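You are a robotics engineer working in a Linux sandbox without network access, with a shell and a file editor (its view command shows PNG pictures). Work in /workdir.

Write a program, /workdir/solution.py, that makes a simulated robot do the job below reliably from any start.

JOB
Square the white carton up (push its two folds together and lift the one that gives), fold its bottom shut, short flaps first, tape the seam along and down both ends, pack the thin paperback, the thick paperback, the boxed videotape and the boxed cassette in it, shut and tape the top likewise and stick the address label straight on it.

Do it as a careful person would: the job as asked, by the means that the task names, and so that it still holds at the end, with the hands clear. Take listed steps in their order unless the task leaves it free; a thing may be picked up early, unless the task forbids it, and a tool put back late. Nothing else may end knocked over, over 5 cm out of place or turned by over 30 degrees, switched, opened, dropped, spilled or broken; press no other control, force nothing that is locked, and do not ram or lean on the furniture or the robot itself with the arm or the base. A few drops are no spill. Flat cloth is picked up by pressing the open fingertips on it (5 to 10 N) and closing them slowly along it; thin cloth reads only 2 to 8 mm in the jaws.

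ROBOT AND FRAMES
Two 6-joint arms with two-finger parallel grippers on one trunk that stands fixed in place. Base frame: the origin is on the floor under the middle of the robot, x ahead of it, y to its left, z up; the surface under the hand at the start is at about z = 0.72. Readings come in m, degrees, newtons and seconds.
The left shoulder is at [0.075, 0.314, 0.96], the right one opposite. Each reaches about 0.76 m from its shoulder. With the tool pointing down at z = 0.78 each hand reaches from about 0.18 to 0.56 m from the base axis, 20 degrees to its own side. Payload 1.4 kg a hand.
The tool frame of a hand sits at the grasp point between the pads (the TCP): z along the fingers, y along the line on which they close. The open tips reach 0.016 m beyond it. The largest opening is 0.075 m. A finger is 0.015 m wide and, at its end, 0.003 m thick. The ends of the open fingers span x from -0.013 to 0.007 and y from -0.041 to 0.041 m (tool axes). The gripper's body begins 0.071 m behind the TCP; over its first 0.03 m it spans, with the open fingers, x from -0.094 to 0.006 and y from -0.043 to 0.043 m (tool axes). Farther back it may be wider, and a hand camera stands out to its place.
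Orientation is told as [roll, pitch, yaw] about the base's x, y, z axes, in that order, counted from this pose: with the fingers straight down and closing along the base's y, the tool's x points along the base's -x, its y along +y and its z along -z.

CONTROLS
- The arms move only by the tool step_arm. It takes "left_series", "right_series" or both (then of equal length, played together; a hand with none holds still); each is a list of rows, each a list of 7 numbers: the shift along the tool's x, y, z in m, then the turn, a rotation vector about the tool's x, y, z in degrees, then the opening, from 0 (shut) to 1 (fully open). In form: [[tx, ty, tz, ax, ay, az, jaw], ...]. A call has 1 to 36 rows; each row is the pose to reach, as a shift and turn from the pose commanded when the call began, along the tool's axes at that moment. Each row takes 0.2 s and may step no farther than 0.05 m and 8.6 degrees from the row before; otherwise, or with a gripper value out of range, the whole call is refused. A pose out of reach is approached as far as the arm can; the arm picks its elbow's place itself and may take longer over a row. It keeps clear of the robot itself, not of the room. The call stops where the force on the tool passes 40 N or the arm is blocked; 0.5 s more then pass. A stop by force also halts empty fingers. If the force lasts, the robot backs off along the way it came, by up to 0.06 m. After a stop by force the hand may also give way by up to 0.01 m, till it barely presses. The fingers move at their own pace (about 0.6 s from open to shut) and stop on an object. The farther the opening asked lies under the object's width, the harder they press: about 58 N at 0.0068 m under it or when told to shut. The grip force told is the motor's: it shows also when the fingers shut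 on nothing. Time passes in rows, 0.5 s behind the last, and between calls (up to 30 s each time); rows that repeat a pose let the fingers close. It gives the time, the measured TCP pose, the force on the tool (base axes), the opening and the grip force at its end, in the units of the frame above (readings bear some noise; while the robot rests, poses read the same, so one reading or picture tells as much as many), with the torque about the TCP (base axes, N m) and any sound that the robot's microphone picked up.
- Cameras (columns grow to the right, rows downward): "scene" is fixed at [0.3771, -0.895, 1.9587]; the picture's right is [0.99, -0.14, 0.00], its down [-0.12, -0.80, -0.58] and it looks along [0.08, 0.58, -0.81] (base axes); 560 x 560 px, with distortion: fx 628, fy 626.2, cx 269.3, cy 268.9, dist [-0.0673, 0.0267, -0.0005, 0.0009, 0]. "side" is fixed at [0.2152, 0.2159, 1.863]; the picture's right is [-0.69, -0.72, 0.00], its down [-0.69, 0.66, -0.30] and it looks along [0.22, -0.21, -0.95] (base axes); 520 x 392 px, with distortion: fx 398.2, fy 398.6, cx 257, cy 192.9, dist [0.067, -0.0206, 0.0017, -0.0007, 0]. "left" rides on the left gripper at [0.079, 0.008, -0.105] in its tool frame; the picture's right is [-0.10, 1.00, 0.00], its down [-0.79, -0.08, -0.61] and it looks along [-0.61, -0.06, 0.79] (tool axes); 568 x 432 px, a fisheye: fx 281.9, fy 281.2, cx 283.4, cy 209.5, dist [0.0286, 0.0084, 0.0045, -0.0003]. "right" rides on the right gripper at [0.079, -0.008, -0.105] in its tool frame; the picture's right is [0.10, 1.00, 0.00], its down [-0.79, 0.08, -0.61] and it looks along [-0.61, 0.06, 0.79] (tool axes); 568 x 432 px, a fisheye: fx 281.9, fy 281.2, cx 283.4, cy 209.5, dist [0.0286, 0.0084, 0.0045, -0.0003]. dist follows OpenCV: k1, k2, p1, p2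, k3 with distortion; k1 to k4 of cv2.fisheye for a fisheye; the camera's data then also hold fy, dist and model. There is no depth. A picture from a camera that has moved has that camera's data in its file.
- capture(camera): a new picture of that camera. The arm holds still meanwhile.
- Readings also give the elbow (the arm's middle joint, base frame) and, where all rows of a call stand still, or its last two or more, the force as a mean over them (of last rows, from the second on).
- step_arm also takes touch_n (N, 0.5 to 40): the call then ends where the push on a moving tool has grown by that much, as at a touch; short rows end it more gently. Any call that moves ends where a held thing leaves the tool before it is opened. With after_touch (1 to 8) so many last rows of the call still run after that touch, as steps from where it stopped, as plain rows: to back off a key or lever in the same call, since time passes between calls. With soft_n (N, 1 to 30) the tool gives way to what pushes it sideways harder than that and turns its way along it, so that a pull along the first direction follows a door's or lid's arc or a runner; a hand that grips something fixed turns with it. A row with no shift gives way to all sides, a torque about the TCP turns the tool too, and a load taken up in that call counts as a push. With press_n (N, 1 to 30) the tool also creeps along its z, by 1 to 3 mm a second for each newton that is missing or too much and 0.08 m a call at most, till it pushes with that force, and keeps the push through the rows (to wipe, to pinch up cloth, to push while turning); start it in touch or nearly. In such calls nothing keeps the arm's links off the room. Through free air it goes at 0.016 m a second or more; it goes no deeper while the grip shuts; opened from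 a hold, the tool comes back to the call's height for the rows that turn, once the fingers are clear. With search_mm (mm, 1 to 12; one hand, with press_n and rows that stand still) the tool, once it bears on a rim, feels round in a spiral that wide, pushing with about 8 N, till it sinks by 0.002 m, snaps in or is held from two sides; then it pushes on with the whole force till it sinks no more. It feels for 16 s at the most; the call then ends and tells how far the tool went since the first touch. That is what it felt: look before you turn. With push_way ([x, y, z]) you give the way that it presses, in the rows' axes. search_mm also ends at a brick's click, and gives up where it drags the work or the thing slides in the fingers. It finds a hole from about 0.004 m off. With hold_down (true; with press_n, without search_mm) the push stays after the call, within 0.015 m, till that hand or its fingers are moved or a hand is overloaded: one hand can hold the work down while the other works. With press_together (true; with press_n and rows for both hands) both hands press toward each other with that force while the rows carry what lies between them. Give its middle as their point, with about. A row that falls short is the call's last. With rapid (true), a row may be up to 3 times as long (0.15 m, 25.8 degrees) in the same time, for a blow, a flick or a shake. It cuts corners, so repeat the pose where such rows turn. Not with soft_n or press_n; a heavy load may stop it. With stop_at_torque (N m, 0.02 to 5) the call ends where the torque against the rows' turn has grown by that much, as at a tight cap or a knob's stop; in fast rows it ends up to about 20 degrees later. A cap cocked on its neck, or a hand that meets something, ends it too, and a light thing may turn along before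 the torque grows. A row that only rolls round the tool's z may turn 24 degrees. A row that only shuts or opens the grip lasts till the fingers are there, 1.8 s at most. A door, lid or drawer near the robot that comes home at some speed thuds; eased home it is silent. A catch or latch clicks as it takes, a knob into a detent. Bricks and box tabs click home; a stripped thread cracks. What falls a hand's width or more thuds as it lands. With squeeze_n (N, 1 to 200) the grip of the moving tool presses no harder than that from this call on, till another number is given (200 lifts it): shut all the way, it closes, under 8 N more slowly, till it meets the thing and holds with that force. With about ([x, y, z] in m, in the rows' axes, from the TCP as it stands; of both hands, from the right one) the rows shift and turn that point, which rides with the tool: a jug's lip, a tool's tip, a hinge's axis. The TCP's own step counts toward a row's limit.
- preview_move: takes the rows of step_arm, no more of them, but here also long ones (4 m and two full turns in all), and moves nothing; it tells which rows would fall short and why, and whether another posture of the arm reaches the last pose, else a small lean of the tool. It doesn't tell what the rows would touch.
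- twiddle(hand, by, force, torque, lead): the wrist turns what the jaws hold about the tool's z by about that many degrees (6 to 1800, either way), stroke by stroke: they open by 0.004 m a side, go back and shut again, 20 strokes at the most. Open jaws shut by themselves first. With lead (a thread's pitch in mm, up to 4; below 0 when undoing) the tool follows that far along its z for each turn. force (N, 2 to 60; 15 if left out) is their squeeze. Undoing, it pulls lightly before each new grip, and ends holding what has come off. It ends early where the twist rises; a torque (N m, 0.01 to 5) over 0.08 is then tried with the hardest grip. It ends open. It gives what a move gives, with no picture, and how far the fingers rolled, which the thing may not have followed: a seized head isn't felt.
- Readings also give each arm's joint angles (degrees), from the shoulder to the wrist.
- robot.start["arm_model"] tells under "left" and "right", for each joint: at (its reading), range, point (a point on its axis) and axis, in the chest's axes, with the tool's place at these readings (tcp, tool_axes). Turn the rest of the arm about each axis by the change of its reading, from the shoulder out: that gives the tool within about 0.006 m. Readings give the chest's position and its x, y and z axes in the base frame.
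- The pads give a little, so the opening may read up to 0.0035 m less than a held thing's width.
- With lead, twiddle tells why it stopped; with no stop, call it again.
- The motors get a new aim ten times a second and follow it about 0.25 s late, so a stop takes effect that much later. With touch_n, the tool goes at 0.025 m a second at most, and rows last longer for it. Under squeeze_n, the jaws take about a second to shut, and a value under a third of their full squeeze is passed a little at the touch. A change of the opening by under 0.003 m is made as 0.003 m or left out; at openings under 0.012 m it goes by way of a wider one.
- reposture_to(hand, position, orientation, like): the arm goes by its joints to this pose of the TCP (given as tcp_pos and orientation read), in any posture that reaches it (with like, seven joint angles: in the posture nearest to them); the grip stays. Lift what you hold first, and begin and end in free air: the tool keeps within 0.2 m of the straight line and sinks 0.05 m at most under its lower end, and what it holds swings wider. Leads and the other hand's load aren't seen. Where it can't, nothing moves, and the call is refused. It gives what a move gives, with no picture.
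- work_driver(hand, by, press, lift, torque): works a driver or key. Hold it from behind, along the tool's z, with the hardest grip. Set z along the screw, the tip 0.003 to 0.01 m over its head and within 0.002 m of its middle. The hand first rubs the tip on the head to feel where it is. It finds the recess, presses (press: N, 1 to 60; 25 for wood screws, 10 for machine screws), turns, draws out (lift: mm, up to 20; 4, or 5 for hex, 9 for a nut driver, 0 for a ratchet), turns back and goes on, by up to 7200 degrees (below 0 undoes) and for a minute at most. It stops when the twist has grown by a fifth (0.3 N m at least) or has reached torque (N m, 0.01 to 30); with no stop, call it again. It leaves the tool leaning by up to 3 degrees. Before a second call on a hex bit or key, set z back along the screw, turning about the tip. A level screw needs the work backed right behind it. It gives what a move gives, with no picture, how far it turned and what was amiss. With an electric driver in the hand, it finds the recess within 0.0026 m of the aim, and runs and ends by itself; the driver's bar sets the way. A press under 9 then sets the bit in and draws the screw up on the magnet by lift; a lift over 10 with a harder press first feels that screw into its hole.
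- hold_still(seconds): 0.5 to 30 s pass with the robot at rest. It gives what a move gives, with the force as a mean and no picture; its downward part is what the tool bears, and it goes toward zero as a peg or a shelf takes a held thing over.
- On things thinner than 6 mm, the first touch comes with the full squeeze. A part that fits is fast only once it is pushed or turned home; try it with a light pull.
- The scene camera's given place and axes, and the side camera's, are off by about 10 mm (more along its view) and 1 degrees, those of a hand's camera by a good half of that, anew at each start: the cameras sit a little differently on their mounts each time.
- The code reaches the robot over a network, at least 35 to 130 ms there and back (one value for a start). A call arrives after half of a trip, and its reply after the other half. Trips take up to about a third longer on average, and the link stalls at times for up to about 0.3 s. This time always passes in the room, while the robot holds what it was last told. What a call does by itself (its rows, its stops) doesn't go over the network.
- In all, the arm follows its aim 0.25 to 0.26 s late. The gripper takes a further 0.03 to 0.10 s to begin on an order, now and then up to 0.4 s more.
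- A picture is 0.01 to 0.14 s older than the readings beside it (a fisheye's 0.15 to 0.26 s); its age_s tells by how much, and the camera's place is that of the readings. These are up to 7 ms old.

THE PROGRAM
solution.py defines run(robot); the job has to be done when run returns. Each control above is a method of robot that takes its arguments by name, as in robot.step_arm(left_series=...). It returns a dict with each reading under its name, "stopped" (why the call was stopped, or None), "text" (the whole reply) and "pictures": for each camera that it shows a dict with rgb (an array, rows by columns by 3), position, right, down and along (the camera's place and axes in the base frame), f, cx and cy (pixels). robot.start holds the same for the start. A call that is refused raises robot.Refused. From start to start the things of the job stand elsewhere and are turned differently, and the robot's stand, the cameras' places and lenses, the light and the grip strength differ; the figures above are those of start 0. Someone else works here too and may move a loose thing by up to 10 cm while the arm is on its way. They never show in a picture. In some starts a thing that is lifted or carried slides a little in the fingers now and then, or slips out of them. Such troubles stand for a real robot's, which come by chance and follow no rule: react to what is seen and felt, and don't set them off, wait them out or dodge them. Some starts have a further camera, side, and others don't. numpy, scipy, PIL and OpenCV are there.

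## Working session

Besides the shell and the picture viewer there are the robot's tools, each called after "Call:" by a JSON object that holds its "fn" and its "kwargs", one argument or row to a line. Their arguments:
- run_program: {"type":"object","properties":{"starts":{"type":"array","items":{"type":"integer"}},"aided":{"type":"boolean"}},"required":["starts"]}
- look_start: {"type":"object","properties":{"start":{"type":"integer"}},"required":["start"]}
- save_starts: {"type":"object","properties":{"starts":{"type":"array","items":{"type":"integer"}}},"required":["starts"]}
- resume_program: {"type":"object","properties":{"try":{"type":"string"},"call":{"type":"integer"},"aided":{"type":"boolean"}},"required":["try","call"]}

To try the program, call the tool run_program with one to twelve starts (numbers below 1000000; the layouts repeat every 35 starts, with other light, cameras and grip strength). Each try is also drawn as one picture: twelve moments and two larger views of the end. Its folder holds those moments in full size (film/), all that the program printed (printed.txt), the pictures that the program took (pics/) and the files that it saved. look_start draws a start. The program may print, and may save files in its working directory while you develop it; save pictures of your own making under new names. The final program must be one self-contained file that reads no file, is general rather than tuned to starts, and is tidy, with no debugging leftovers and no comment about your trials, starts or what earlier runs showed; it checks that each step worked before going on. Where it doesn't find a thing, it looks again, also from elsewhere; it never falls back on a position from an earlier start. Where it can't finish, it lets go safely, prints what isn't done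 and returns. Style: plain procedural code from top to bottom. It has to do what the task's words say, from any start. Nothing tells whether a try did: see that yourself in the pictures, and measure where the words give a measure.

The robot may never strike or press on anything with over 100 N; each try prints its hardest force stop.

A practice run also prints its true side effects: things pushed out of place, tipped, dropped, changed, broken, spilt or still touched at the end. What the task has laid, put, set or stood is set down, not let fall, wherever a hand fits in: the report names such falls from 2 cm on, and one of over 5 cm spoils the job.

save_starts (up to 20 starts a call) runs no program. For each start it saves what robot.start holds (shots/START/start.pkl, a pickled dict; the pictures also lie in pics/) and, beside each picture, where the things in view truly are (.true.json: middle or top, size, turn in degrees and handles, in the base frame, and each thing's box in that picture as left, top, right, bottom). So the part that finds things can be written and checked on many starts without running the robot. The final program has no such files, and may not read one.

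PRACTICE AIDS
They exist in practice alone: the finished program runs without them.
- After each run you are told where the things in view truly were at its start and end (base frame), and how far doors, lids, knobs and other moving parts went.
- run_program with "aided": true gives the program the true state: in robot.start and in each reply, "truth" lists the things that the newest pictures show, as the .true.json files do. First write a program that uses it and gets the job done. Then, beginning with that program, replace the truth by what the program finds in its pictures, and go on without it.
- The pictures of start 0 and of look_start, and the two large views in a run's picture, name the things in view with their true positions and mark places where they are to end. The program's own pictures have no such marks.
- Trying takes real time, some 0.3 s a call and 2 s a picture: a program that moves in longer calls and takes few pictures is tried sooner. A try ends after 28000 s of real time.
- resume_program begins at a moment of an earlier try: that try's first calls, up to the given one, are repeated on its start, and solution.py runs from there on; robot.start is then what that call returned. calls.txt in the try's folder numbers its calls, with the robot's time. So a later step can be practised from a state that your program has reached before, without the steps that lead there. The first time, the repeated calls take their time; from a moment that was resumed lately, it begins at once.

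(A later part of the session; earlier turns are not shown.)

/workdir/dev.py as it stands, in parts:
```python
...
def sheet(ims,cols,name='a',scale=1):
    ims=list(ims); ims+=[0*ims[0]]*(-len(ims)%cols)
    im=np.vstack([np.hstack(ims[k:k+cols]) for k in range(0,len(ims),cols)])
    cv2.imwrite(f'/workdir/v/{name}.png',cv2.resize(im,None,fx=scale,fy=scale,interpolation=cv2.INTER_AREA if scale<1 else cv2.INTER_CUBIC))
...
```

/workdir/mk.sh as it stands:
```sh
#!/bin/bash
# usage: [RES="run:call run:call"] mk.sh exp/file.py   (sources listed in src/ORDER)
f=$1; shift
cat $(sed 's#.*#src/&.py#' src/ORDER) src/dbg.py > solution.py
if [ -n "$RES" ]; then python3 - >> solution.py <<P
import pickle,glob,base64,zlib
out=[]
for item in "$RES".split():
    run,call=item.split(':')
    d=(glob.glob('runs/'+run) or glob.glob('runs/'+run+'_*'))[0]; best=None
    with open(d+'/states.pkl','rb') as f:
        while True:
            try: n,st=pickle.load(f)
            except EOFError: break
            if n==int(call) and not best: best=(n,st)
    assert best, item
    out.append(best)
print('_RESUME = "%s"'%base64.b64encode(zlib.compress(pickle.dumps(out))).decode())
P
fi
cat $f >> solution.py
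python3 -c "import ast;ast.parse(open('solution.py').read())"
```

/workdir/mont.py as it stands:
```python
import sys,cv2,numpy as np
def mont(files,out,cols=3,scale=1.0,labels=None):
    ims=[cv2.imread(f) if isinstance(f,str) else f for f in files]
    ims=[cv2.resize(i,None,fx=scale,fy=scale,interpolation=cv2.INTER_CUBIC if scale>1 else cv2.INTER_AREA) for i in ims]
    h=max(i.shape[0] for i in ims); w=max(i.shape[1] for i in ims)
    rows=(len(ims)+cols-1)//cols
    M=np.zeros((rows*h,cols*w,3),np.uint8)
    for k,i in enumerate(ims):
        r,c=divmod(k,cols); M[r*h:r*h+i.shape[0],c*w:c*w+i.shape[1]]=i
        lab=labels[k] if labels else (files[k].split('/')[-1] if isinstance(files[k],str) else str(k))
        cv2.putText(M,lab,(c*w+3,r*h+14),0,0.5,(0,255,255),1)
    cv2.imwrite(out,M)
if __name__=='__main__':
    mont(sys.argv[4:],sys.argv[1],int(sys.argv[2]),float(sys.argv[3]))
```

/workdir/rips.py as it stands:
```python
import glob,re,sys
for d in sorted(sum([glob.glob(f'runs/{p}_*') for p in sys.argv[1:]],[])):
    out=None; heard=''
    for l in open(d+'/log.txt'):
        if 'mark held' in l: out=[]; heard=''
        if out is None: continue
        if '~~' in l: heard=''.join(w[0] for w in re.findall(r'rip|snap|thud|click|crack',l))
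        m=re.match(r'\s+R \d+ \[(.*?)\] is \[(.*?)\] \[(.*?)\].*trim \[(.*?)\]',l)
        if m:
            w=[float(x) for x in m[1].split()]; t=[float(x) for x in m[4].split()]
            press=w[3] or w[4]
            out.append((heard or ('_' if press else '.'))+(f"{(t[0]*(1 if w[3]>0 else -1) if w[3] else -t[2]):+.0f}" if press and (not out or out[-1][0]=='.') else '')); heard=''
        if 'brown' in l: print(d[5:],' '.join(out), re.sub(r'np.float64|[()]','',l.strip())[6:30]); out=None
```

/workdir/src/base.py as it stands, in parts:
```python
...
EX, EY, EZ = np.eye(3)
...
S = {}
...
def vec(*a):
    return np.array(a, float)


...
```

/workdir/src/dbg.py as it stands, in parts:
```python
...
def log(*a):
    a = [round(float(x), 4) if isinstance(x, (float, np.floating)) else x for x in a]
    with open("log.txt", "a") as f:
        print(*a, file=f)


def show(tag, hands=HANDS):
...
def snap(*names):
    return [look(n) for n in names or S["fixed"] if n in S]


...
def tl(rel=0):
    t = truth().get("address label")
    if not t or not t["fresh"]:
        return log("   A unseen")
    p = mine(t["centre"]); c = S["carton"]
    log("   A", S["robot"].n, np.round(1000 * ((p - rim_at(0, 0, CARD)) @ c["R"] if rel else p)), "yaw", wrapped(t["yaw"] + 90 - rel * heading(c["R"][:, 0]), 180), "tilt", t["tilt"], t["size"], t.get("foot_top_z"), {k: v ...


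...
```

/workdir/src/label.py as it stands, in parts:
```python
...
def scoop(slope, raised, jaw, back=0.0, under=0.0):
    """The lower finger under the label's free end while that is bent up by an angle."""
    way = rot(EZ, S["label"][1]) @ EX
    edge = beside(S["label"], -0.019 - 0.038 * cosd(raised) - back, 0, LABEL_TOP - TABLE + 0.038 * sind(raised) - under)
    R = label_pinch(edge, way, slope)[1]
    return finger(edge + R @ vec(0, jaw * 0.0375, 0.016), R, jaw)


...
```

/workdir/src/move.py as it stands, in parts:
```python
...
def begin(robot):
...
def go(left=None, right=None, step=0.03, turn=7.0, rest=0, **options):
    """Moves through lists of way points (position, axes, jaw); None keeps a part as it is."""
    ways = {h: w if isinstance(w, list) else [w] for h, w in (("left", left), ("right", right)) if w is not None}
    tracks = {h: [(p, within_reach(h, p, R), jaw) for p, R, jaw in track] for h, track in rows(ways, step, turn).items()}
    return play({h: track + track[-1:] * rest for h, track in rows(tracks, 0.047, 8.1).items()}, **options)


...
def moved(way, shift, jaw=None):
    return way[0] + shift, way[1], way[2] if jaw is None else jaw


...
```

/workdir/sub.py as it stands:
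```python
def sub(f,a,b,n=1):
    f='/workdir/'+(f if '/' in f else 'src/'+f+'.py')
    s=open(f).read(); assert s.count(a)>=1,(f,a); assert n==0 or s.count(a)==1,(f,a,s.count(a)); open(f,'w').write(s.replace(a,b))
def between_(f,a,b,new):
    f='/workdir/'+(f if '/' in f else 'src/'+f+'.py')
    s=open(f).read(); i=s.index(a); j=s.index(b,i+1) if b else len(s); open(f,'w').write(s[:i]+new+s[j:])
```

View /workdir/v/a.png

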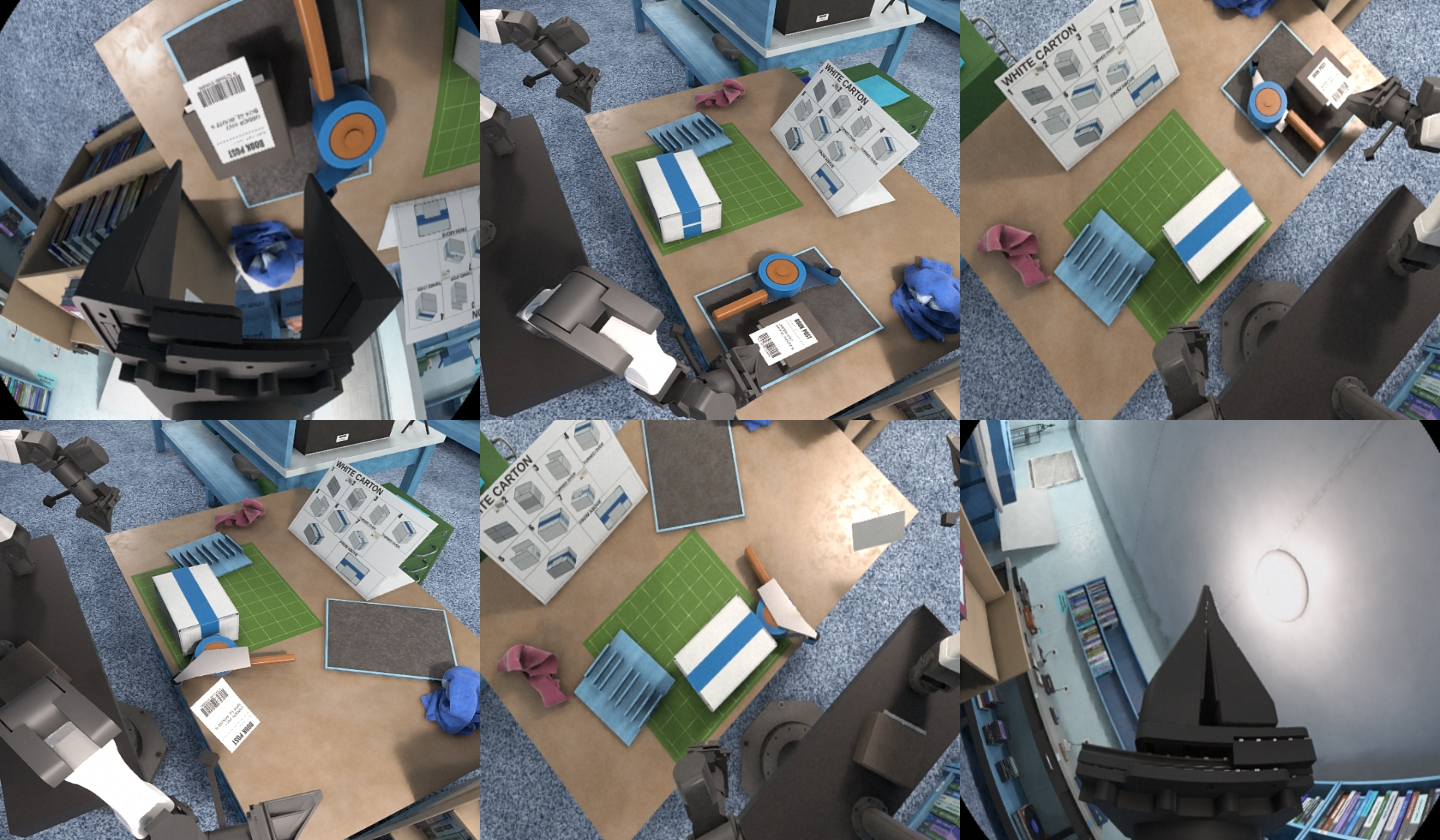

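```bash
cd /workdir; cat > exp/lab.py <<'E'

def run(robot):
    begin(robot)
    m = S["right"]
    slope = 28
    shut = scoop(slope, slope, 0); last = scoop(slope, slope, 0.2)
    log("aim", m["aim"][0], m["jaw"], "label", S["label"])
    go(right=moved(shut, S["right"]["aim"][0] - last[0]), rest=2, squeeze_n=200); show("shut", ["right"]); snap(); tl()
    log(S["last"]["text"])
E
RES="110_start88:793" ./mk.sh exp/lab.py
```

```text
(no output)
```

Call:
{"fn": "resume_program", "kwargs": {
  "try": "110_start88",
  "call": 793,
  "aided": true
}}

```text
start 88: the program ran to its end; ended at 1115 s after 3 calls; force stops 1, the hardest at 346 N; side effects: tape board was pushed out of place; shop tee was pushed out of place; post label feed is still touched; picture: runs/111_start88/film.png
truly, at the start (base frame, m): white carton middle [0.482, 0.01, 0.722], turned -106.0 degrees; thin paperback middle [0.668, 0.27, 0.782], turned -173.0 degrees; white carton inside top [0.428, 0.026, 0.798], turned -106.0 degrees; thick paperback middle [0.613, 0.264, 0.783], turned -173.0 degrees; boxed videotape middle [0.554, 0.256, 0.78], turned -173.0 degrees; boxed cassette middle [0.501, 0.25, 0.763], turned -173.0 degrees; address label middle [0.459, -0.506, 0.803], turned -89.0 degrees; white carton back bottom flap middle [0.343, -0.105, 0.731], turned to 0.0 degrees (shut 90.0, open 0.0); white carton right bottom flap middle [0.337, -0.14, 0.724], turned to -0.0 degrees (shut 90.0, open 0.0); white carton front bottom flap middle [0.385, 0.039, 0.722], turned to 0.0 degrees (shut 90.0, open 0.0); white carton back wall middle [0.44, -0.134, 0.731], turned to 178.0 degrees (shut 90.0, open 0.0); white carton left bottom flap middle [0.399,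 0.071, 0.728], turned to 0.0 degrees (shut 90.0, open 0.0); white carton right wall middle [0.43, -0.168, 0.724], turned to 2.0 degrees (shut 90.0, open 0.0); white carton left wall middle [0.492, 0.044, 0.728], turned to 2.0 degrees (shut 90.0, open 0.0); white carton back top flap middle [0.537, -0.162, 0.731], turned to 0.0 degrees (shut 90.0, open 0.0); white carton right top flap middle [0.524, -0.195, 0.724], turned to -0.0 degrees (shut 90.0, open 0.0)
truly, at the end (base frame, m): white carton middle [0.516, 0.006, 0.785], turned -93.0 degrees; thin paperback middle [0.492, -0.015, 0.781], turned -99.0 degrees; white carton inside top [0.439, 0.009, 0.728], turned -93.0 degrees; thick paperback middle [0.467, -0.012, 0.782], turned -99.0 degrees; boxed videotape middle [0.438, -0.003, 0.78], turned -103.0 degrees; boxed cassette middle [0.375, -0.041, 0.762], turned -94.0 degrees; address label middle [0.373, -0.389, 0.952], turned -15.0 degrees; white carton left top flap middle [0.442, 0.083, 0.844], turned to 89.9 degrees (shut 90.0, open 0.0); white carton back top flap middle [0.401, 0.011, 0.848], turned to 90.0 degrees (shut 90.0, open 0.0); white carton left wall middle [0.444, 0.121, 0.785], turned to 89.9 degrees (shut 90.0, open 0.0); white carton back wall middle [0.362, 0.012, 0.785], turned to 90.1 degrees (shut 90.0, open 0.0); white carton front top flap middle [0.478, 0.007, 0.848], turned to 90.2 degrees (shut 90.0, open 0.0); white carton left bottom flap middle [0.442, 0.083, 0.725], turned to 89.7 degrees (shut 90.0, open 0.0); white carton right top flap middle [0.436, -0.065, 0.844], turned to 89.9 degrees (shut 90.0, open 0.0); white carton back bottom flap middle [0.401, 0.011, 0.722], turned to 90.0 degrees (shut 90.0, open 0.0); white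 carton front bottom flap middle [0.478, 0.007, 0.722], turned to 90.0 degrees (shut 90.0, open 0.0)
truly, parts that move: white carton back bottom flap turns from 90 (shut) to 0 (open) degrees: 0 at the start, -23.3 to 90.3 on the way, 90 at the end; white carton right bottom flap turns from 90 (shut) to 0 (open) degrees: -0 at the start, -0 to 117.8 on the way, 89.7 at the end; white carton front bottom flap turns from 90 (shut) to 0 (open) degrees: 0 at the start, -2.2 to 90.3 on the way, 90 at the end; white carton back wall turns from 90 (shut) to 0 (open) degrees: 178 at the start, 45 to 178 on the way, 90.1 at the end; white carton left bottom flap turns from 90 (shut) to 0 (open) degrees: 0 at the start, -3.1 to 103.8 on the way, 89.7 at the end; white carton right wall turns from 90 (shut) to 0 (open) degrees: 2 at the start, 2 to 135.1 on the way, 89.9 at the end; white carton left wall turns from 90 (shut) to 0 (open) degrees: 2 at the start, 2 to 135.1 on the way, 89.9 at the end; white carton back top flap turns from 90 (shut) to 0 (open) degrees: 0 at the start, -1.4 to 90.3 on the way, 90 at the end
```

```bash
cd /workdir; cat > exp/lab.py <<'E'

def run(robot):
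    begin(robot)
    m = S["right"]
    slope = 28
    shut = scoop(slope, slope, 0); last = scoop(slope, slope, 0.2)
    goal = moved(shut, S["right"]["aim"][0] - last[0])
    go(right=(None,), rest=3); show("wait", ["right"]); snap("right", "scene"); tl()
    go(right=goal, rest=2, squeeze_n=200); show("shut", ["right"]); snap("right", "scene"); tl()
E
RES="110_start88:793" ./mk.sh exp/lab.py
```

```text
(no output)
```

Call:
{"fn": "resume_program", "kwargs": {
  "try": "110_start88",
  "call": 793,
  "aided": true
}}

```text
start 88: the program ran to its end; ended at 1117 s after 6 calls; force stops 0; side effects: post label is still touched; picture: runs/112_start88/film.png
truly, at the start (base frame, m): white carton middle [0.482, 0.01, 0.722], turned -106.0 degrees; thin paperback middle [0.668, 0.27, 0.782], turned -173.0 degrees; white carton inside top [0.428, 0.026, 0.798], turned -106.0 degrees; thick paperback middle [0.613, 0.264, 0.783], turned -173.0 degrees; boxed videotape middle [0.554, 0.256, 0.78], turned -173.0 degrees; boxed cassette middle [0.501, 0.25, 0.763], turned -173.0 degrees; address label middle [0.459, -0.506, 0.803], turned -89.0 degrees; white carton back bottom flap middle [0.343, -0.105, 0.731], turned to 0.0 degrees (shut 90.0, open 0.0); white carton right bottom flap middle [0.337, -0.14, 0.724], turned to -0.0 degrees (shut 90.0, open 0.0); white carton front bottom flap middle [0.385, 0.039, 0.722], turned to 0.0 degrees (shut 90.0, open 0.0); white carton back wall middle [0.44, -0.134, 0.731], turned to 178.0 degrees (shut 90.0, open 0.0); white carton left bottom flap middle [0.399, 0.071, 0.728], turned to 0.0 degrees (shut 90.0, open 0.0); white carton right wall middle [0.43, -0.168, 0.724], turned to 2.0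 degrees (shut 90.0, open 0.0); white carton left wall middle [0.492, 0.044, 0.728], turned to 2.0 degrees (shut 90.0, open 0.0); white carton back top flap middle [0.537, -0.162, 0.731], turned to 0.0 degrees (shut 90.0, open 0.0); white carton right top flap middle [0.524, -0.195, 0.724], turned to -0.0 degrees (shut 90.0, open 0.0)
truly, at the end (base frame, m): white carton middle [0.513, -0.026, 0.785], turned -95.0 degrees; address label middle [0.462, -0.505, 0.812], turned -89.0 degrees; label feeder middle [0.486, -0.505, 0.765], turned -89.0 degrees; taping board middle [0.524, -0.437, 0.724], turned -89.0 degrees; blue tape gun middle [0.518, -0.364, 0.757], turned 2.0 degrees; white carton left top flap middle [0.443, 0.054, 0.844], turned to 89.9 degrees (shut 90.0, open 0.0); white carton back top flap middle [0.398, -0.016, 0.848], turned to 90.0 degrees (shut 90.0, open 0.0); white carton left wall middle [0.447, 0.092, 0.785], turned to 89.9 degrees (shut 90.0, open 0.0); white carton back wall middle [0.36, -0.012, 0.785], turned to 90.1 degrees (shut 90.0, open 0.0); white carton front top flap middle [0.475, -0.023, 0.848], turned to 90.2 degrees (shut 90.0, open 0.0); white carton right top flap middle [0.43, -0.093, 0.844], turned to 89.9 degrees (shut 90.0, open 0.0); white carton right wall middle [0.426, -0.131, 0.785], turned to 89.9 degrees (shut 90.0, open 0.0); order rack middle [0.584, 0.261, 0.735], turned -173.0 degrees; orange t-shirt middle [0.841, -0.552, 0.752], its own corners (two of the hem, then the upper outer ends) [[0.845, -0.631, 0.721], [0.837, -0.559, 0.721], [0.939, -0.503, 0.721], [0.764, -0.607, 0.721]], the middle of its top edge [0.863, -0.468, 0.725], 20% lying open
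truly, parts that move: white carton back bottom flap turns from 90 (shut) to 0 (open) degrees: 0 at the start, 0 to 0 on the way, 0 at the end; white carton right bottom flap turns from 90 (shut) to 0 (open) degrees: -0 at the start, -0 to -0 on the way, -0 at the end; white carton front bottom flap turns from 90 (shut) to 0 (open) degrees: 0 at the start, 0 to 0 on the way, 0 at the end; white carton back wall turns from 90 (shut) to 0 (open) degrees: 178 at the start, 90.1 to 178 on the way, 90.1 at the end; white carton left bottom flap turns from 90 (shut) to 0 (open) degrees: 0 at the start, 0 to 0 on the way, 0 at the end; white carton right wall turns from 90 (shut) to 0 (open) degrees: 2 at the start, 2 to 89.9 on the way, 89.9 at the end; white carton left wall turns from 90 (shut) to 0 (open) degrees: 2 at the start, 2 to 89.9 on the way, 89.9 at the end; white carton back top flap turns from 90 (shut) to 0 (open) degrees: 0 at the start, 0 to 90 on the way, 90 at the end
```

```bash
cd /workdir; cat runs/112_start88/log.txt; rm -f v/a.png; python3 - <<'E'
exec(open('dev.py').read())
import pickle,glob
ims=[]
for f in sorted(glob.glob('runs/112_start88/look_*right.pkl')):
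    d=pickle.load(open(f,'rb'))
    im=cv2.imdecode(d['cam']['rgb'],1)
    ims.append(cv2.resize(im[60:330,130:450],None,fx=2,fy=2))
sheet(ims,2)
E
```

```text
[wait] t=1115.3 
   r p=[ 0.4128 -0.5025  0.827 ] err=[-2.  1. -0.] rerr=[-0. -0.  0.] F=[ 0.2 -0.5 -3.9] w=0.0151 q=[-50.  33. 137. -40.  47.  60.]
   A 796 [ 465. -504.  812.] yaw 1.0 tilt 0 [0.076, 0.114, 0.0] [0.803, 0.821] {}
[shut] t=1116.6 
   r p=[ 0.4096 -0.5031  0.8214] err=[-1.  1.  1.] rerr=[-0.  0. -0.] F=[-2.9  1.7  4.3] w=0.0003 q=[-50.  34. 137. -41.  48.  60.]
   A 799 [ 466. -503.  812.] yaw 1.0 tilt 0 [0.076, 0.114, 0.0] [0.803, 0.821] {}
```

View /workdir/v/a.png

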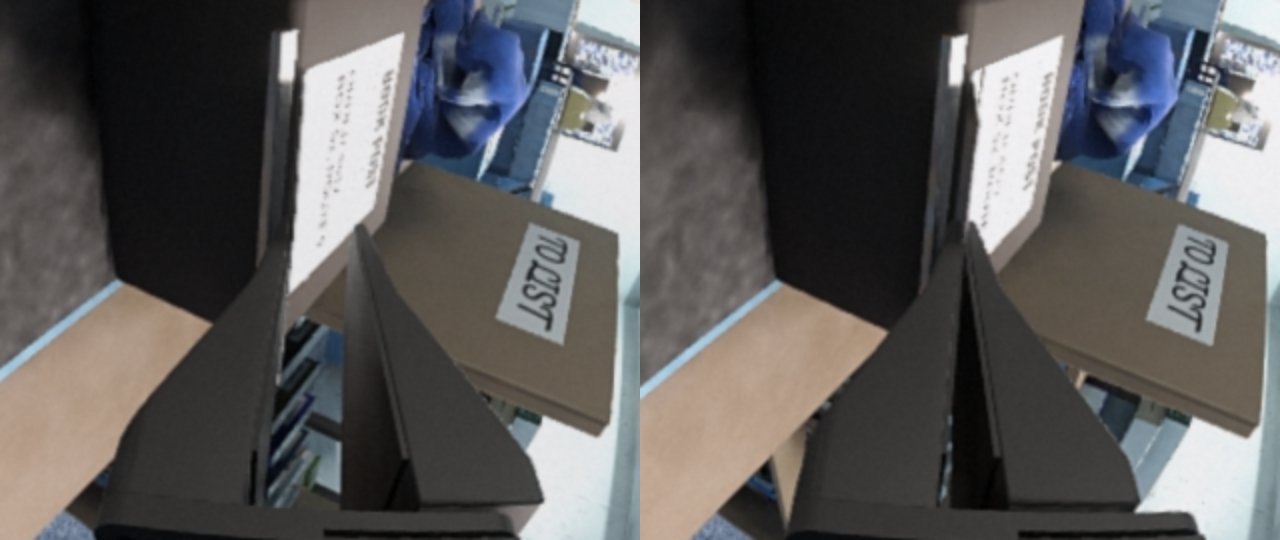

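```bash
cd /workdir; cat > exp/lab.py <<'E'

def run(robot):
    begin(robot)
    m = S["right"]
    slope = 28
    shut = scoop(slope, slope, 0); last = scoop(slope, slope, 0.2)
    goal = moved(shut, S["right"]["aim"][0] - last[0] + 0.0003 * EX)
    go(right=goal, rest=2, squeeze_n=200); show("shut", ["right"]); snap("right"); tl()
E
RES="110_start88:793" ./mk.sh exp/lab.py
```

```text
(no output)
```

Call:
{"fn": "resume_program", "kwargs": {
  "try": "110_start88",
  "call": 793
}}

```text
start 88: the program ran to its end; ended at 1115 s after 2 calls; force stops 0; side effects: post label is still touched; picture: runs/113_start88/film.png
truly, at the start (base frame, m): white carton middle [0.482, 0.01, 0.722], turned -106.0 degrees; thin paperback middle [0.668, 0.27, 0.782], turned -173.0 degrees; white carton inside top [0.428, 0.026, 0.798], turned -106.0 degrees; thick paperback middle [0.613, 0.264, 0.783], turned -173.0 degrees; boxed videotape middle [0.554, 0.256, 0.78], turned -173.0 degrees; boxed cassette middle [0.501, 0.25, 0.763], turned -173.0 degrees; address label middle [0.459, -0.506, 0.803], turned -89.0 degrees; white carton back bottom flap middle [0.343, -0.105, 0.731], turned to 0.0 degrees (shut 90.0, open 0.0); white carton right bottom flap middle [0.337, -0.14, 0.724], turned to -0.0 degrees (shut 90.0, open 0.0); white carton front bottom flap middle [0.385, 0.039, 0.722], turned to 0.0 degrees (shut 90.0, open 0.0); white carton back wall middle [0.44, -0.134, 0.731], turned to 178.0 degrees (shut 90.0, open 0.0); white carton left bottom flap middle [0.399, 0.071, 0.728], turned to 0.0 degrees (shut 90.0, open 0.0); white carton right wall middle [0.43, -0.168, 0.724], turned to 2.0 degrees (shut 90.0, open 0.0); white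 carton left wall middle [0.492, 0.044, 0.728], turned to 2.0 degrees (shut 90.0, open 0.0); white carton back top flap middle [0.537, -0.162, 0.731], turned to 0.0 degrees (shut 90.0, open 0.0); white carton right top flap middle [0.524, -0.195, 0.724], turned to -0.0 degrees (shut 90.0, open 0.0)
truly, at the end (base frame, m): white carton middle [0.513, -0.026, 0.785], turned -95.0 degrees; address label middle [0.462, -0.506, 0.815], turned -89.0 degrees; label feeder middle [0.486, -0.505, 0.765], turned -89.0 degrees; taping board middle [0.523, -0.437, 0.724], turned -89.0 degrees; blue tape gun middle [0.517, -0.364, 0.757], turned 2.0 degrees; white carton left top flap middle [0.443, 0.054, 0.844], turned to 89.9 degrees (shut 90.0, open 0.0); white carton back top flap middle [0.398, -0.016, 0.848], turned to 90.0 degrees (shut 90.0, open 0.0); white carton left wall middle [0.447, 0.092, 0.785], turned to 89.9 degrees (shut 90.0, open 0.0); white carton back wall middle [0.36, -0.012, 0.785], turned to 90.1 degrees (shut 90.0, open 0.0); white carton front top flap middle [0.475, -0.023, 0.848], turned to 90.2 degrees (shut 90.0, open 0.0); white carton right top flap middle [0.43, -0.093, 0.844], turned to 89.9 degrees (shut 90.0, open 0.0); white carton right wall middle [0.426, -0.131, 0.785], turned to 89.9 degrees (shut 90.0, open 0.0); order rack middle [0.584, 0.261, 0.735], turned -173.0 degrees; orange t-shirt middle [0.841, -0.552, 0.752], its own corners (two of the hem, then the upper outer ends) [[0.845, -0.631, 0.721], [0.837, -0.559, 0.721], [0.939, -0.503, 0.721], [0.764, -0.607, 0.721]], the middle of its top edge [0.863, -0.468, 0.725], 20% lying open
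truly, parts that move: white carton back bottom flap turns from 90 (shut) to 0 (open) degrees: 0 at the start, 0 to 0 on the way, 0 at the end; white carton right bottom flap turns from 90 (shut) to 0 (open) degrees: -0 at the start, -0 to -0 on the way, -0 at the end; white carton front bottom flap turns from 90 (shut) to 0 (open) degrees: 0 at the start, 0 to 0 on the way, 0 at the end; white carton back wall turns from 90 (shut) to 0 (open) degrees: 178 at the start, 90.1 to 178 on the way, 90.1 at the end; white carton left bottom flap turns from 90 (shut) to 0 (open) degrees: 0 at the start, 0 to 0 on the way, 0 at the end; white carton right wall turns from 90 (shut) to 0 (open) degrees: 2 at the start, 2 to 89.9 on the way, 89.9 at the end; white carton left wall turns from 90 (shut) to 0 (open) degrees: 2 at the start, 2 to 89.9 on the way, 89.9 at the end; white carton back top flap turns from 90 (shut) to 0 (open) degrees: 0 at the start, 0 to 90 on the way, 90 at the end
```

```bash
cd /workdir; cat > exp/lab.py <<'E'

def run(robot):
    begin(robot)
    m = S["right"]
    slope = 28
    shut = scoop(slope, slope, 0); last = scoop(slope, slope, 0.2)
    off = S["right"]["aim"][0] - last[0]
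    dice = np.random.default_rng(5)
    for k in range(200):
        d = dice.uniform(-1, 1, 3) * vec(0.001, 0.001, 0.0005)
        r = go(right=moved(shut, off + d), rest=2, squeeze_n=200)
        log(k, r["time"], r["right_width"], r["right_wrist_force"], r["stopped"])
        if r["stopped"]:
            break
        go(right=moved(last, off + d), rest=1)
        if k % 50 == 1:
            snap("right"); tl()
E
RES="110_start88:793" ./mk.sh exp/lab.py
```

```text
(no output)
```

Call:
{"fn": "resume_program", "kwargs": {
  "try": "110_start88",
  "call": 793,
  "aided": true
}}

```text
start 88: the program ran to its end; ended at 1539 s after 404 calls; force stops 0; side effects: none; picture: runs/114_start88/film.png
truly, at the start (base frame, m): white carton middle [0.482, 0.01, 0.722], turned -106.0 degrees; thin paperback middle [0.668, 0.27, 0.782], turned -173.0 degrees; white carton inside top [0.428, 0.026, 0.798], turned -106.0 degrees; thick paperback middle [0.613, 0.264, 0.783], turned -173.0 degrees; boxed videotape middle [0.554, 0.256, 0.78], turned -173.0 degrees; boxed cassette middle [0.501, 0.25, 0.763], turned -173.0 degrees; address label middle [0.459, -0.506, 0.803], turned -89.0 degrees; white carton back bottom flap middle [0.343, -0.105, 0.731], turned to 0.0 degrees (shut 90.0, open 0.0); white carton right bottom flap middle [0.337, -0.14, 0.724], turned to -0.0 degrees (shut 90.0, open 0.0); white carton front bottom flap middle [0.385, 0.039, 0.722], turned to 0.0 degrees (shut 90.0, open 0.0); white carton back wall middle [0.44, -0.134, 0.731], turned to 178.0 degrees (shut 90.0, open 0.0); white carton left bottom flap middle [0.399, 0.071, 0.728], turned to 0.0 degrees (shut 90.0, open 0.0); white carton right wall middle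 [0.43, -0.168, 0.724], turned to 2.0 degrees (shut 90.0, open 0.0); white carton left wall middle [0.492, 0.044, 0.728], turned to 2.0 degrees (shut 90.0, open 0.0); white carton back top flap middle [0.537, -0.162, 0.731], turned to 0.0 degrees (shut 90.0, open 0.0); white carton right top flap middle [0.524, -0.195, 0.724], turned to -0.0 degrees (shut 90.0, open 0.0)
truly, at the end (base frame, m): white carton middle [0.513, -0.026, 0.785], turned -95.0 degrees; address label middle [0.37, -0.454, 0.727], turned -77.0 degrees; label feeder middle [0.487, -0.506, 0.765], turned -89.0 degrees; taping board middle [0.524, -0.437, 0.724], turned -89.0 degrees; blue tape gun middle [0.517, -0.364, 0.757], turned 2.0 degrees; white carton left top flap middle [0.443, 0.054, 0.844], turned to 89.9 degrees (shut 90.0, open 0.0); white carton back top flap middle [0.398, -0.016, 0.848], turned to 90.0 degrees (shut 90.0, open 0.0); white carton left wall middle [0.447, 0.092, 0.785], turned to 89.9 degrees (shut 90.0, open 0.0); white carton back wall middle [0.36, -0.012, 0.785], turned to 90.1 degrees (shut 90.0, open 0.0); white carton front top flap middle [0.475, -0.023, 0.848], turned to 90.2 degrees (shut 90.0, open 0.0); white carton right top flap middle [0.43, -0.093, 0.844], turned to 89.9 degrees (shut 90.0, open 0.0); white carton right wall middle [0.426, -0.131, 0.785], turned to 89.9 degrees (shut 90.0, open 0.0); order rack middle [0.584, 0.261, 0.735], turned -173.0 degrees; orange t-shirt middle [0.841, -0.552, 0.752], its own corners (two of the hem, then the upper outer ends) [[0.845, -0.631, 0.721], [0.837, -0.559, 0.721], [0.939, -0.503, 0.721], [0.764, -0.607, 0.721]], the middle of its top edge [0.863, -0.468, 0.725], 20% lying open
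truly, parts that move: white carton back bottom flap turns from 90 (shut) to 0 (open) degrees: 0 at the start, 0 to 0 on the way, 0 at the end; white carton right bottom flap turns from 90 (shut) to 0 (open) degrees: -0 at the start, -0 to -0 on the way, -0 at the end; white carton front bottom flap turns from 90 (shut) to 0 (open) degrees: 0 at the start, 0 to 0 on the way, 0 at the end; white carton back wall turns from 90 (shut) to 0 (open) degrees: 178 at the start, 90.1 to 178 on the way, 90.1 at the end; white carton left bottom flap turns from 90 (shut) to 0 (open) degrees: 0 at the start, 0 to 0 on the way, 0 at the end; white carton right wall turns from 90 (shut) to 0 (open) degrees: 2 at the start, 2 to 89.9 on the way, 89.9 at the end; white carton left wall turns from 90 (shut) to 0 (open) degrees: 2 at the start, 2 to 89.9 on the way, 89.9 at the end; white carton back top flap turns from 90 (shut) to 0 (open) degrees: 0 at the start, 0 to 90 on the way, 90 at the end
```

```bash
cd /workdir; head -5 runs/114_start88/log.txt; grep " A " runs/114_start88/log.txt; tail -4 runs/114_start88/log.txt
```

```text
0 1115.1 0.0 [-0.7, 1.3, 4.8] None
1 1117.2 0.0 [-0.2, 2.2, 3.3] None
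   A 798 [ 466. -503.  811.] yaw 2.0 tilt 20 [0.076, 0.114, 0.0] [0.803, 0.818] {}
2 1119.4 0.0 [-1.4, 1.2, 4.8] None
3 1121.5 0.0 [2.0, -1.1, 2.8] None
   A 798 [ 466. -503.  811.] yaw 2.0 tilt 20 [0.076, 0.114, 0.0] [0.803, 0.818] {}
   A 899 [ 439. -470.  818.] yaw 3.0 tilt 13 [0.076, 0.114, 0.0] [0.802, 0.834] {}
   A 1000 [ 425. -453.  814.] yaw 17.0 tilt 17 [0.076, 0.114, 0.0] [0.793, 0.835] {}
   A 1101 [ 374. -452.  727.] yaw 13.0 tilt 0 [0.076, 0.114, 0.0] [0.725, 0.729] {}
196 1531.3 0.0 [-0.4, 0.5, 3.1] None
197 1533.6 0.0 [-0.4, 0.9, 2.6] None
198 1535.7 0.0 [-0.7, 0.9, 1.8] None
199 1537.8 0.0 [0.1, -0.5, 4.2] None
```

```bash
cd /workdir; cat > exp/lab.py <<'E'

def run(robot):
    begin(robot)
    m = S["right"]
    slope = 28
    shut = scoop(slope, slope, 0); last = scoop(slope, slope, 0.2)
    goal = moved(shut, S["right"]["aim"][0] - last[0])
    go(right=goal, rest=0, squeeze_n=6); show("shut", ["right"]); log(S["last"]["right_grasp_force"])
    for k in range(3):
        go(right=goal, rest=0); show("shut", ["right"]); log(S["last"]["right_grasp_force"])
    snap("right"); tl()
    go(right=goal, rest=0, squeeze_n=200); show("firm", ["right"]); log(S["last"]["right_grasp_force"])
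    go(right=moved(shut, 0.11 * EZ), step=0.01); show("off", ["right"]); snap("right"); tl()
E
RES="110_start88:793" ./mk.sh exp/lab.py; grep -n "squeeze_n" src/*.py | cut -c1-200
```

```text
src/fold.py:39:        go(**{h: (None, None, 0)}, rest=2, squeeze_n=squeeze)
src/gun.py:104:        go(right=(None, None, 0), rest=2, squeeze_n=200)
src/label.py:37:    go(right=moved(shut, S["right"]["aim"][0] - lifting[-1][0]), rest=2, squeeze_n=200); show("shut", ["right"]); snap(); tl()
src/pack.py:74:    go(left=(None, None, 0), rest=2, squeeze_n=200)
src/stand.py:115:    go(left=[(p - share * 0.018 * R[:, 1], R, jaw) for share, jaw in ((0.6, 0.6), (0.3, 0.3), (0, 0.1), (0, 0))], rest=2, squeeze_n=200)
```

Call:
{"fn": "resume_program", "kwargs": {
  "try": "110_start88",
  "call": 793,
  "aided": true
}}

```text
start 88: the program ran to its end; ended at 1121 s after 8 calls; force stops 0; side effects: post label is still touched; picture: runs/115_start88/film.png
truly, at the start (base frame, m): white carton middle [0.482, 0.01, 0.722], turned -106.0 degrees; thin paperback middle [0.668, 0.27, 0.782], turned -173.0 degrees; white carton inside top [0.428, 0.026, 0.798], turned -106.0 degrees; thick paperback middle [0.613, 0.264, 0.783], turned -173.0 degrees; boxed videotape middle [0.554, 0.256, 0.78], turned -173.0 degrees; boxed cassette middle [0.501, 0.25, 0.763], turned -173.0 degrees; address label middle [0.459, -0.506, 0.803], turned -89.0 degrees; white carton back bottom flap middle [0.343, -0.105, 0.731], turned to 0.0 degrees (shut 90.0, open 0.0); white carton right bottom flap middle [0.337, -0.14, 0.724], turned to -0.0 degrees (shut 90.0, open 0.0); white carton front bottom flap middle [0.385, 0.039, 0.722], turned to 0.0 degrees (shut 90.0,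 open 0.0); white carton back wall middle [0.44, -0.134, 0.731], turned to 178.0 degrees (shut 90.0, open 0.0); white carton left bottom flap middle [0.399, 0.071, 0.728], turned to 0.0 degrees (shut 90.0, open 0.0); white carton right wall middle [0.43, -0.168, 0.724], turned to 2.0 degrees (shut 90.0, open 0.0); white carton left wall middle [0.492, 0.044, 0.728], turned to 2.0 degrees (shut 90.0, open 0.0); white carton back top flap middle [0.537, -0.162, 0.731], turned to 0.0 degrees (shut 90.0, open 0.0); white carton right top flap middle [0.524, -0.195, 0.724], turned to -0.0 degrees (shut 90.0, open 0.0)
truly, at the end (base frame, m): white carton middle [0.513, -0.026, 0.785], turned -95.0 degrees; address label middle [0.451, -0.509, 0.896], turned -89.0 degrees; label feeder middle [0.485, -0.505, 0.765], turned -89.0 degrees; taping board middle [0.523, -0.437, 0.724], turned -89.0 degrees; white carton left top flap middle [0.443, 0.054, 0.844], turned to 89.9 degrees (shut 90.0, open 0.0); blue tape gun middle [0.516, -0.364, 0.757], turned 2.0 degrees; white carton back top flap middle [0.398, -0.016, 0.848], turned to 90.0 degrees (shut 90.0, open 0.0); white carton left wall middle [0.447, 0.092, 0.785], turned to 89.9 degrees (shut 90.0, open 0.0); white carton back wall middle [0.36, -0.012, 0.785], turned to 90.1 degrees (shut 90.0, open 0.0); white carton front top flap middle [0.475, -0.023, 0.848], turned to 90.2 degrees (shut 90.0, open 0.0); white carton right top flap middle [0.43, -0.093, 0.844], turned to 89.9 degrees (shut 90.0, open 0.0); white carton right wall middle [0.426, -0.131, 0.785], turned to 89.9 degrees (shut 90.0, open 0.0); order rack middle [0.584, 0.261, 0.735], turned -173.0 degrees
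truly, parts that move: white carton back bottom flap turns from 90 (shut) to 0 (open) degrees: 0 at the start, 0 to 0 on the way, 0 at the end; white carton right bottom flap turns from 90 (shut) to 0 (open) degrees: -0 at the start, -0 to -0 on the way, -0 at the end; white carton front bottom flap turns from 90 (shut) to 0 (open) degrees: 0 at the start, 0 to 0 on the way, 0 at the end; white carton back wall turns from 90 (shut) to 0 (open) degrees: 178 at the start, 90.1 to 178 on the way, 90.1 at the end; white carton left bottom flap turns from 90 (shut) to 0 (open) degrees: 0 at the start, 0 to 0 on the way, 0 at the end; white carton right wall turns from 90 (shut) to 0 (open) degrees: 2 at the start, 2 to 89.9 on the way, 89.9 at the end; white carton left wall turns from 90 (shut) to 0 (open) degrees: 2 at the start, 2 to 89.9 on the way, 89.9 at the end; white carton back top flap turns from 90 (shut) to 0 (open) degrees: 0 at the start, 0 to 90 on the way, 90 at the end
```

```bash
cd /workdir; cat runs/115_start88/log.txt; cat src/tape.py
```

```text
[shut] t=1114.7 
   r p=[ 0.4086 -0.5002  0.8212] err=[-2.  3.  0.] rerr=[0. 0. 0.] F=[-0.2  1.2  3.8] w=0.0003 q=[-50.  34. 137. -40.  47.  60.]
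25.2
[shut] t=1115.5 
   r p=[ 0.4086 -0.5002  0.8211] err=[-3.  3.  0.] rerr=[0. 0. 0.] F=[-0.8  3.4  3.3] w=0.0003 q=[-50.  34. 137. -40.  47.  60.]
25.8
[shut] t=1116.2 
   r p=[ 0.4086 -0.5002  0.8211] err=[-3.  3.  0.] rerr=[0. 0. 0.] F=[-0.7  2.8  2. ] w=0.0003 q=[-50.  34. 137. -40.  47.  60.]
26.2
[shut] t=1117.0 
   r p=[ 0.4086 -0.5002  0.8211] err=[-3.  3.  0.] rerr=[0. 0. 0.] F=[-1.1  3.4  3.2] w=0.0003 q=[-50.  34. 137. -40.  47.  60.]
25.0
   A 798 [ 465. -504.  812.] yaw 1.0 tilt 0 [0.076, 0.114, 0.0] [0.803, 0.821] {}
[firm] t=1117.8 
   r p=[ 0.4081 -0.5007  0.8213] err=[-3.  3.  0.] rerr=[0. 0. 0.] F=[-0.8  2.6  2.3] w=0.0003 q=[-50.  34. 137. -40.  47.  60.]
25.2
[off] t=1120.8 
   r p=[ 0.4095 -0.5034  0.9299] err=[ 0. -1. -1.] rerr=[-0. -0.  0.] F=[ 1.   1.1 -3.7] w=0.0003 q=[-50.  12. 133. -15.  47.  60.]
   A 801 [ 456. -507.  896.] yaw 1.0 tilt 40 [0.076, 0.114, 0.0] [0.861, 0.93] {}


# ---------------------------------------------------------------- taping

ON_WALL, ON_TOP = LONG / 2 + CARD + 0.012, CARD + 0.012


def gun_way(d, z, slant, grip=None):
    """The way point that puts the roller's middle at a point by the rim; the handle leans by slant along the seam."""
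    (seam, _, up), grip = S["carton"]["R"].T, grip or S["grip"]
    x, y = -up * cosd(slant) - seam * sind(slant), -seam * cosd(slant) + up * sind(slant)
    R = np.column_stack([x, y, np.cross(x, y)])
    return rim_at(d, 0, z) + R @ (grip[0] - ROLLER), R @ grip[1], 0.0


def roller_now():
    hand, c = S["right"], S["carton"]
    return (hand["p"] + hand["R"] @ S["grip"][1].T @ (ROLLER - S["grip"][0]) - rim_at()) @ c["R"]


def roll(*steps, hold=(), step=0.008):
    """Leads the roller through steps (d, z, slant, push along the seam, push upward), and tells what was heard.
    What the roller then lacks is added to later steps, unless that would lessen their push."""
    R, ways = S["carton"]["R"], []
    for d, z, slant, along, up in steps:
        push = vec(along, 0, up)
        ways.append(leaning("right", moved(gun_way(d, z, slant), R @ (S["trim"] * (S["trim"] * push >= 0))), R @ push, rim_at(d, 0, z)))
    reply = go(right=ways, left=list(hold) or S["hold"], step=step, turn=6, rest=1)
    S["hold"] = (S["hold"], *hold)[-1]
    see_gun()
    if reply["stopped"]:
        S["trim"] = 0.5 * S["trim"]
    else:
        lack = (vec(d, 0, z) - roller_now()) * (along == 0, 1, up == 0)
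        S["trim"] = np.clip(S["trim"] + np.clip(0.7 * lack, -0.008, 0.008), -0.02, 0.02)
    report(steps[-1])
    return reply["text"].partition("heard:")[2]


def side_hold(force, above=0.0, jaw=0.0):
    """The left hand bearing on the far long flap, clear of the gun's track."""
    R = axes(S["carton"]["R"] @ rot(EZ, 150) @ vec(sind(68), 0, -cosd(68)), x=-EZ) @ rot(EZ, -79)
    return leaning("left", finger(rim_at(0.085, -0.062, CARD + above), R, jaw), force)


def room_to_tape():
    """The least room that the right arm with the gun would have in its joints, and to the left arm."""
    hold, gun, least = arm_balls("left", *side_hold(-14 * EZ)), gun_load(*TAPING_GRIP), 1.0
    for point in ((-0.175, -0.045, -59), (0.14, -0.014, 56), (ON_WALL, -0.055, 56)):
        p, R, _ = gun_way(*point, TAPING_GRIP)
        balls = np.vstack([arm_balls("right", p, R, 0.3), np.c_[p + gun[:, :3] @ R.T, gun[:, 3]]])
        least = min(least, solve("right", p, R)[1] / 700, between(hold, balls))
    return least


def fetch_gun():
    """Brings the gun to the carton's far end; if it slides or tips in the fingers on the way, it is laid down and taken anew."""
    def held_well():
        see_gun()
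        at, R = S["grip"]
        return abs(at[0] - TAPING_GRIP[0][0]) < 0.013 and np.linalg.norm(rotvec(R @ TAPING_GRIP[1].T)) < 10
    for _ in range(4):
        take_gun(TAPING_GRIP)
        go(right=over_gun(S["gun"], S["grip"], 0.1), step=0.02, rest=1)
        if held_well():
            travel("right", gun_way(-0.175, -0.045, -59), rest=1)
            if held_well():
                return
        park_held_gun()
    raise Trouble("the tape gun doesn't stay in the fingers")


def tape_far_end():
    seam = S["carton"]["R"][:, 0]
    S["trim"], S["hold"] = np.zeros(3), on_both(90, -18 * EZ)
    roll((-0.145, -0.055, -59, 0, 0))
    for push in (4, 6, 8):
        roll((-ON_WALL, -0.055, -59, 0, 0), (-ON_WALL, -0.055, -59, push, 0), hold=[S["hold"], on_both(90, -18 * EZ + (1 - push) * seam)])
        if "rip" in roll((-ON_WALL, -0.025, -59, push, 0)):
            break
        roll((-ON_WALL - 0.004, -0.025, -59, 0, 0), (-ON_WALL - 0.004, -0.055, -59, 0, 0), hold=[on_both(90, -18 * EZ)])
    roll((-ON_WALL, 0.003, -58, push - 1, 0))
    roll((-0.135, 0.008, -56, 0, 0), (-0.13, 0.03, -40, 0, 0), (-0.102, 0.033, 0, 0, 0), hold=[on_both(90, -18 * EZ)], step=0.015)


def tape_along():
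    """Rolls along the seam; half way, the left hand moves from the seam to the side."""
    for d in (-0.1, -0.092, -0.084):
        roll((d, 0.033, 0, 0, 0), (d, ON_TOP, 0, 0, 0), (d, ON_TOP, 0, 0, -4))
        if roller_now()[0] > -0.112:
            break
        roll((-0.125, 0.035, 0, 0, 0))
    for d in (-0.07, -0.03, 0.015):
        roll((d, ON_TOP, 3, 0, -4))
    go(left=[on_both(90, 0 * EZ, 0.01, 0.085), on_both(90, 0 * EZ, 0.035, 0.13)])
    travel("left", side_hold(0 * EZ, 0.035))
    S["hold"] = side_hold(-14 * EZ)
    go(left=[side_hold(0 * EZ, 0.004), S["hold"]], step=0.012, rest=1)
    watch(); check("hold", ["left"]); mark("hold")
    for d, slant in ((0.06, 12), (0.11, 20)):
        roll((d, ON_TOP, slant, 0, -4))


def tape_near_end():
    """Rolls down the near end, and tips the gun till its blade cuts the tape."""
    roll((0.112, 0.028, 24, 0, 0), (0.138, 0.022, 42, 0, 0), (0.14, -0.014, 56, 0, 0), step=0.015)
    roll((ON_WALL, -0.014, 56, 0, 0), (ON_WALL, -0.014, 56, -4, 0), hold=[S["hold"], side_hold(-14 * EZ + 2.5 * S["carton"]["R"][:, 0])])
    for z in (-0.035, -0.055):
        roll((ON_WALL, z, 56, -4, 0))
    for slant in (28, 20, 12):
        heard = roll((ON_WALL, -0.055, slant + 16, -3, 0), (ON_WALL, -0.055, slant, -3, 0))
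        heard += roll((0.145, -0.055, slant, 0, 0), hold=[side_hold(-14 * EZ)])
        if "snap" in heard:
            break
    roll((0.15, -0.045, 30, 0, 0), (0.145, 0.04, 20, 0, 0), (-0.04, 0.08, 0, 0, 0), step=0.02)
    free = side_hold(0 * EZ, 0.012, 0.1)
    go(left=[side_hold(0 * EZ, 0.004), free, moved(free, 0.03 * (EZ - 2 * free[1][:, 2]))], step=0.015)


def brown(cams, points, out):
    """The part of some points on a face of the carton, of those in view, at which tape shows; None if they are hidden."""
    shown = seen = np.zeros(len(points), bool)
    across = vec(-0.05, 0, 0.05)[:, None] * S["carton"]["R"][:, 1]
    for cam in cams:
        values, clear = sample(cam, paint(cam, "warm"), project(cam, points[:, None] + across))
        clear = clear.all(1) & (unit(cam["at"] - points[0]) @ out > 0.2)
        shown, seen = shown | clear & (values[:, 1] - values[:, ::2].min(1) > 0.3), seen | clear
    return shown.sum() / seen.sum() if seen.mean() > 0.5 else None


def tape_shows():
    """Whether the pictures show tape along the seam and down both ends; a hand goes to look at an end that is hidden."""
    seam, _, up = S["carton"]["R"].T
    parts = [brown(S["cams"], np.array([rim_at(d, 0, CARD) for d in np.linspace(-0.1, 0.1, 21)]), up)]
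    for side, h, sideways in ((-1, "right", 58), (1, "left", 0)):
        points = np.array([rim_at(side * (LONG / 2 + CARD), 0, z) for z in np.linspace(-0.036, -0.008, 8)])
        parts.append(brown(S["cams"], points, side * seam))
        if parts[-1] is None:
            parts[-1] = brown([view(h, points[0], sideways, 0.26)], points, side * seam)
            aside(h)
    log("   brown", parts)
    return all(part is None or part > 0.7 for part in parts)


def tape_seam():
    """Lays one strip up the far end, along the seam and down the near end."""
    park_gun(); mark("parked")
    hold_shut(); mark("held")
    fetch_gun()
    tape_far_end()
    tape_along()
    tape_near_end()
    park_held_gun()
    locate(); check("off")
    if S["carton"]["flaps"][0, 1::2].min() < 70 or not tape_shows():
        raise Again("the tape doesn't lie along the seam and down both ends")
```

```bash
cd /workdir; python3 - <<'E'
exec(open('sub.py').read())
sub('label','rest=2, squeeze_n=200); show("shut"','rest=3, squeeze_n=6); show("shut"')
E
for r in 110_start81 110_start83 106_start68; do grep -n -B3 "AGAIN the tape" runs/$r/log.txt | grep "\[off\]" | cut -c1-150; done; python3 rips.py 110 2>&1 | cut -c1-200 | head -40
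```

```text
327-   [off] t=991.4 n=699 at [461. -32. 786.] az 131.8 sh 91 fl [90. 93. 90. 82.] seen 0.86 | err [1. 1. 1.] 0.1 tilt 90 | b90 f90 l90 l90 r90
154-   [off] t=508.7 n=341 at [434. -25. 860.] az 141.7 sh 90 fl [90. 84. 90. 88.] seen 0.79 | err [-1. -0.  1.] 0.8 tilt 90 | b90 f90 l90 l90 r90
137-   [off] t=460.8 n=308 at [445. -47. 858.] az 133.0 sh 91 fl [90. 94. 90. 91.] seen 0.76 | err [-2.  0. -2.] 0.2 tilt 90 | b90 f90 l90 l90 r90
110_start77 . r-2 r r . _+3 r r rr r r . r+2 r r s . . [1.0, 1.0, 1.0]
110_start77 . r-3 r r . r+3 r r r rr r . r+1 r r s . . [1.0, 1.0, 1.0]
110_start78 . r-2 r r . r+5 r r r rr r . r+3 r r s . . [1.0, 1.0, 1.0]
110_start78 . r-2 r r . _+4 r rr r r rr . r+0 r r s . . [1.0, 1.0, 1.0]
110_start79 . r-1 r r . r+4 r r rr rr r . r+1 r r s . . [1.0, 1.0, 1.0]
110_start79 . r-1 r r . r+5 r r r rr r . r-1 r r s . . [1.0, 1.0, 1.0]
110_start80 . r-4 r r . r+1 r r r rr r . r+1 _ r s . . [1.0, 1.0, 1.0]
110_start80 . r-4 r r . r+4 r r rr rr r . r+2 r r s . . [1.0, 1.0, 1.0]
110_start81 . r-3 r r . _+4 r r r rr r . r-1 r r s . . [1.0, 1.0, 1.0]
110_start81 . r-1 r r . _-0 r _ _ r r . r-0 r r s . . [0.6190476190476191, 1.0
110_start81 . r-2 r r . r+2 r r rr rr r . r-0 r r s . . [1.0, 1.0, 1.0]
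110_start82 . r-1 r r . _+2 r rr r rr r . r+2 r r s . . [1.0, 1.0, 1.0]
110_start82 . r-3 r r . r+3 r r _ rr rr . r+1 _ r s . . [1.0, 1.0, 1.0]
110_start83 . r-4 r r . r+0 r r _ sr sr . r+1 r r s . . [0.5714285714285714, 1.0
110_start83 . r-3 r _ . r+4 r r rr rr r . r+3 r r s . . [1.0, 1.0, 1.0]
110_start83 . r-2 r r . _+4 r r r rr r . r+1 r r s . . [1.0, 1.0, 1.0]
110_start84 . r-3 r r . r+3 r rr r rr r . r+1 r r s . . [1.0, 1.0, 1.0]
110_start84 . r-3 r r . _+3 r r r rr r . r+1 r r s . . [1.0, 1.0, 1.0]
110_start85 . r-2 r r . r+4 r rr r rr r . r+2 r r s . . [1.0, 1.0, 1.0]
110_start85 . r-1 r _ . r+3 r r r rr r . r+1 _ r s . . [1.0, 1.0, 1.0]
110_start86 . r-3 r r . _+5 r rr r rr r . r+1 _ r s . . [1.0, 1.0, 1.0]
110_start86 . r-4 r r . r+6 r r rr rr r . r+2 r r s . . [1.0, 1.0, 1.0]
110_start87 . r-1 r r . r+3 r r r r r . r+2 _ r s . . [1.0, 1.0, 1.0]
110_start87 . r-2 r r . _-2 r r r r r . r-4 r r s . . [1.0, 1.0, 1.0]
110_start88 . r-2 r r . r+2 r r rr rr r . r+2 _ r s . . [1.0, 1.0, 1.0]
110_start88 . r-3 r r . r+3 r r r r r . r+0 r r s . . [1.0, 1.0, 1.0]
```

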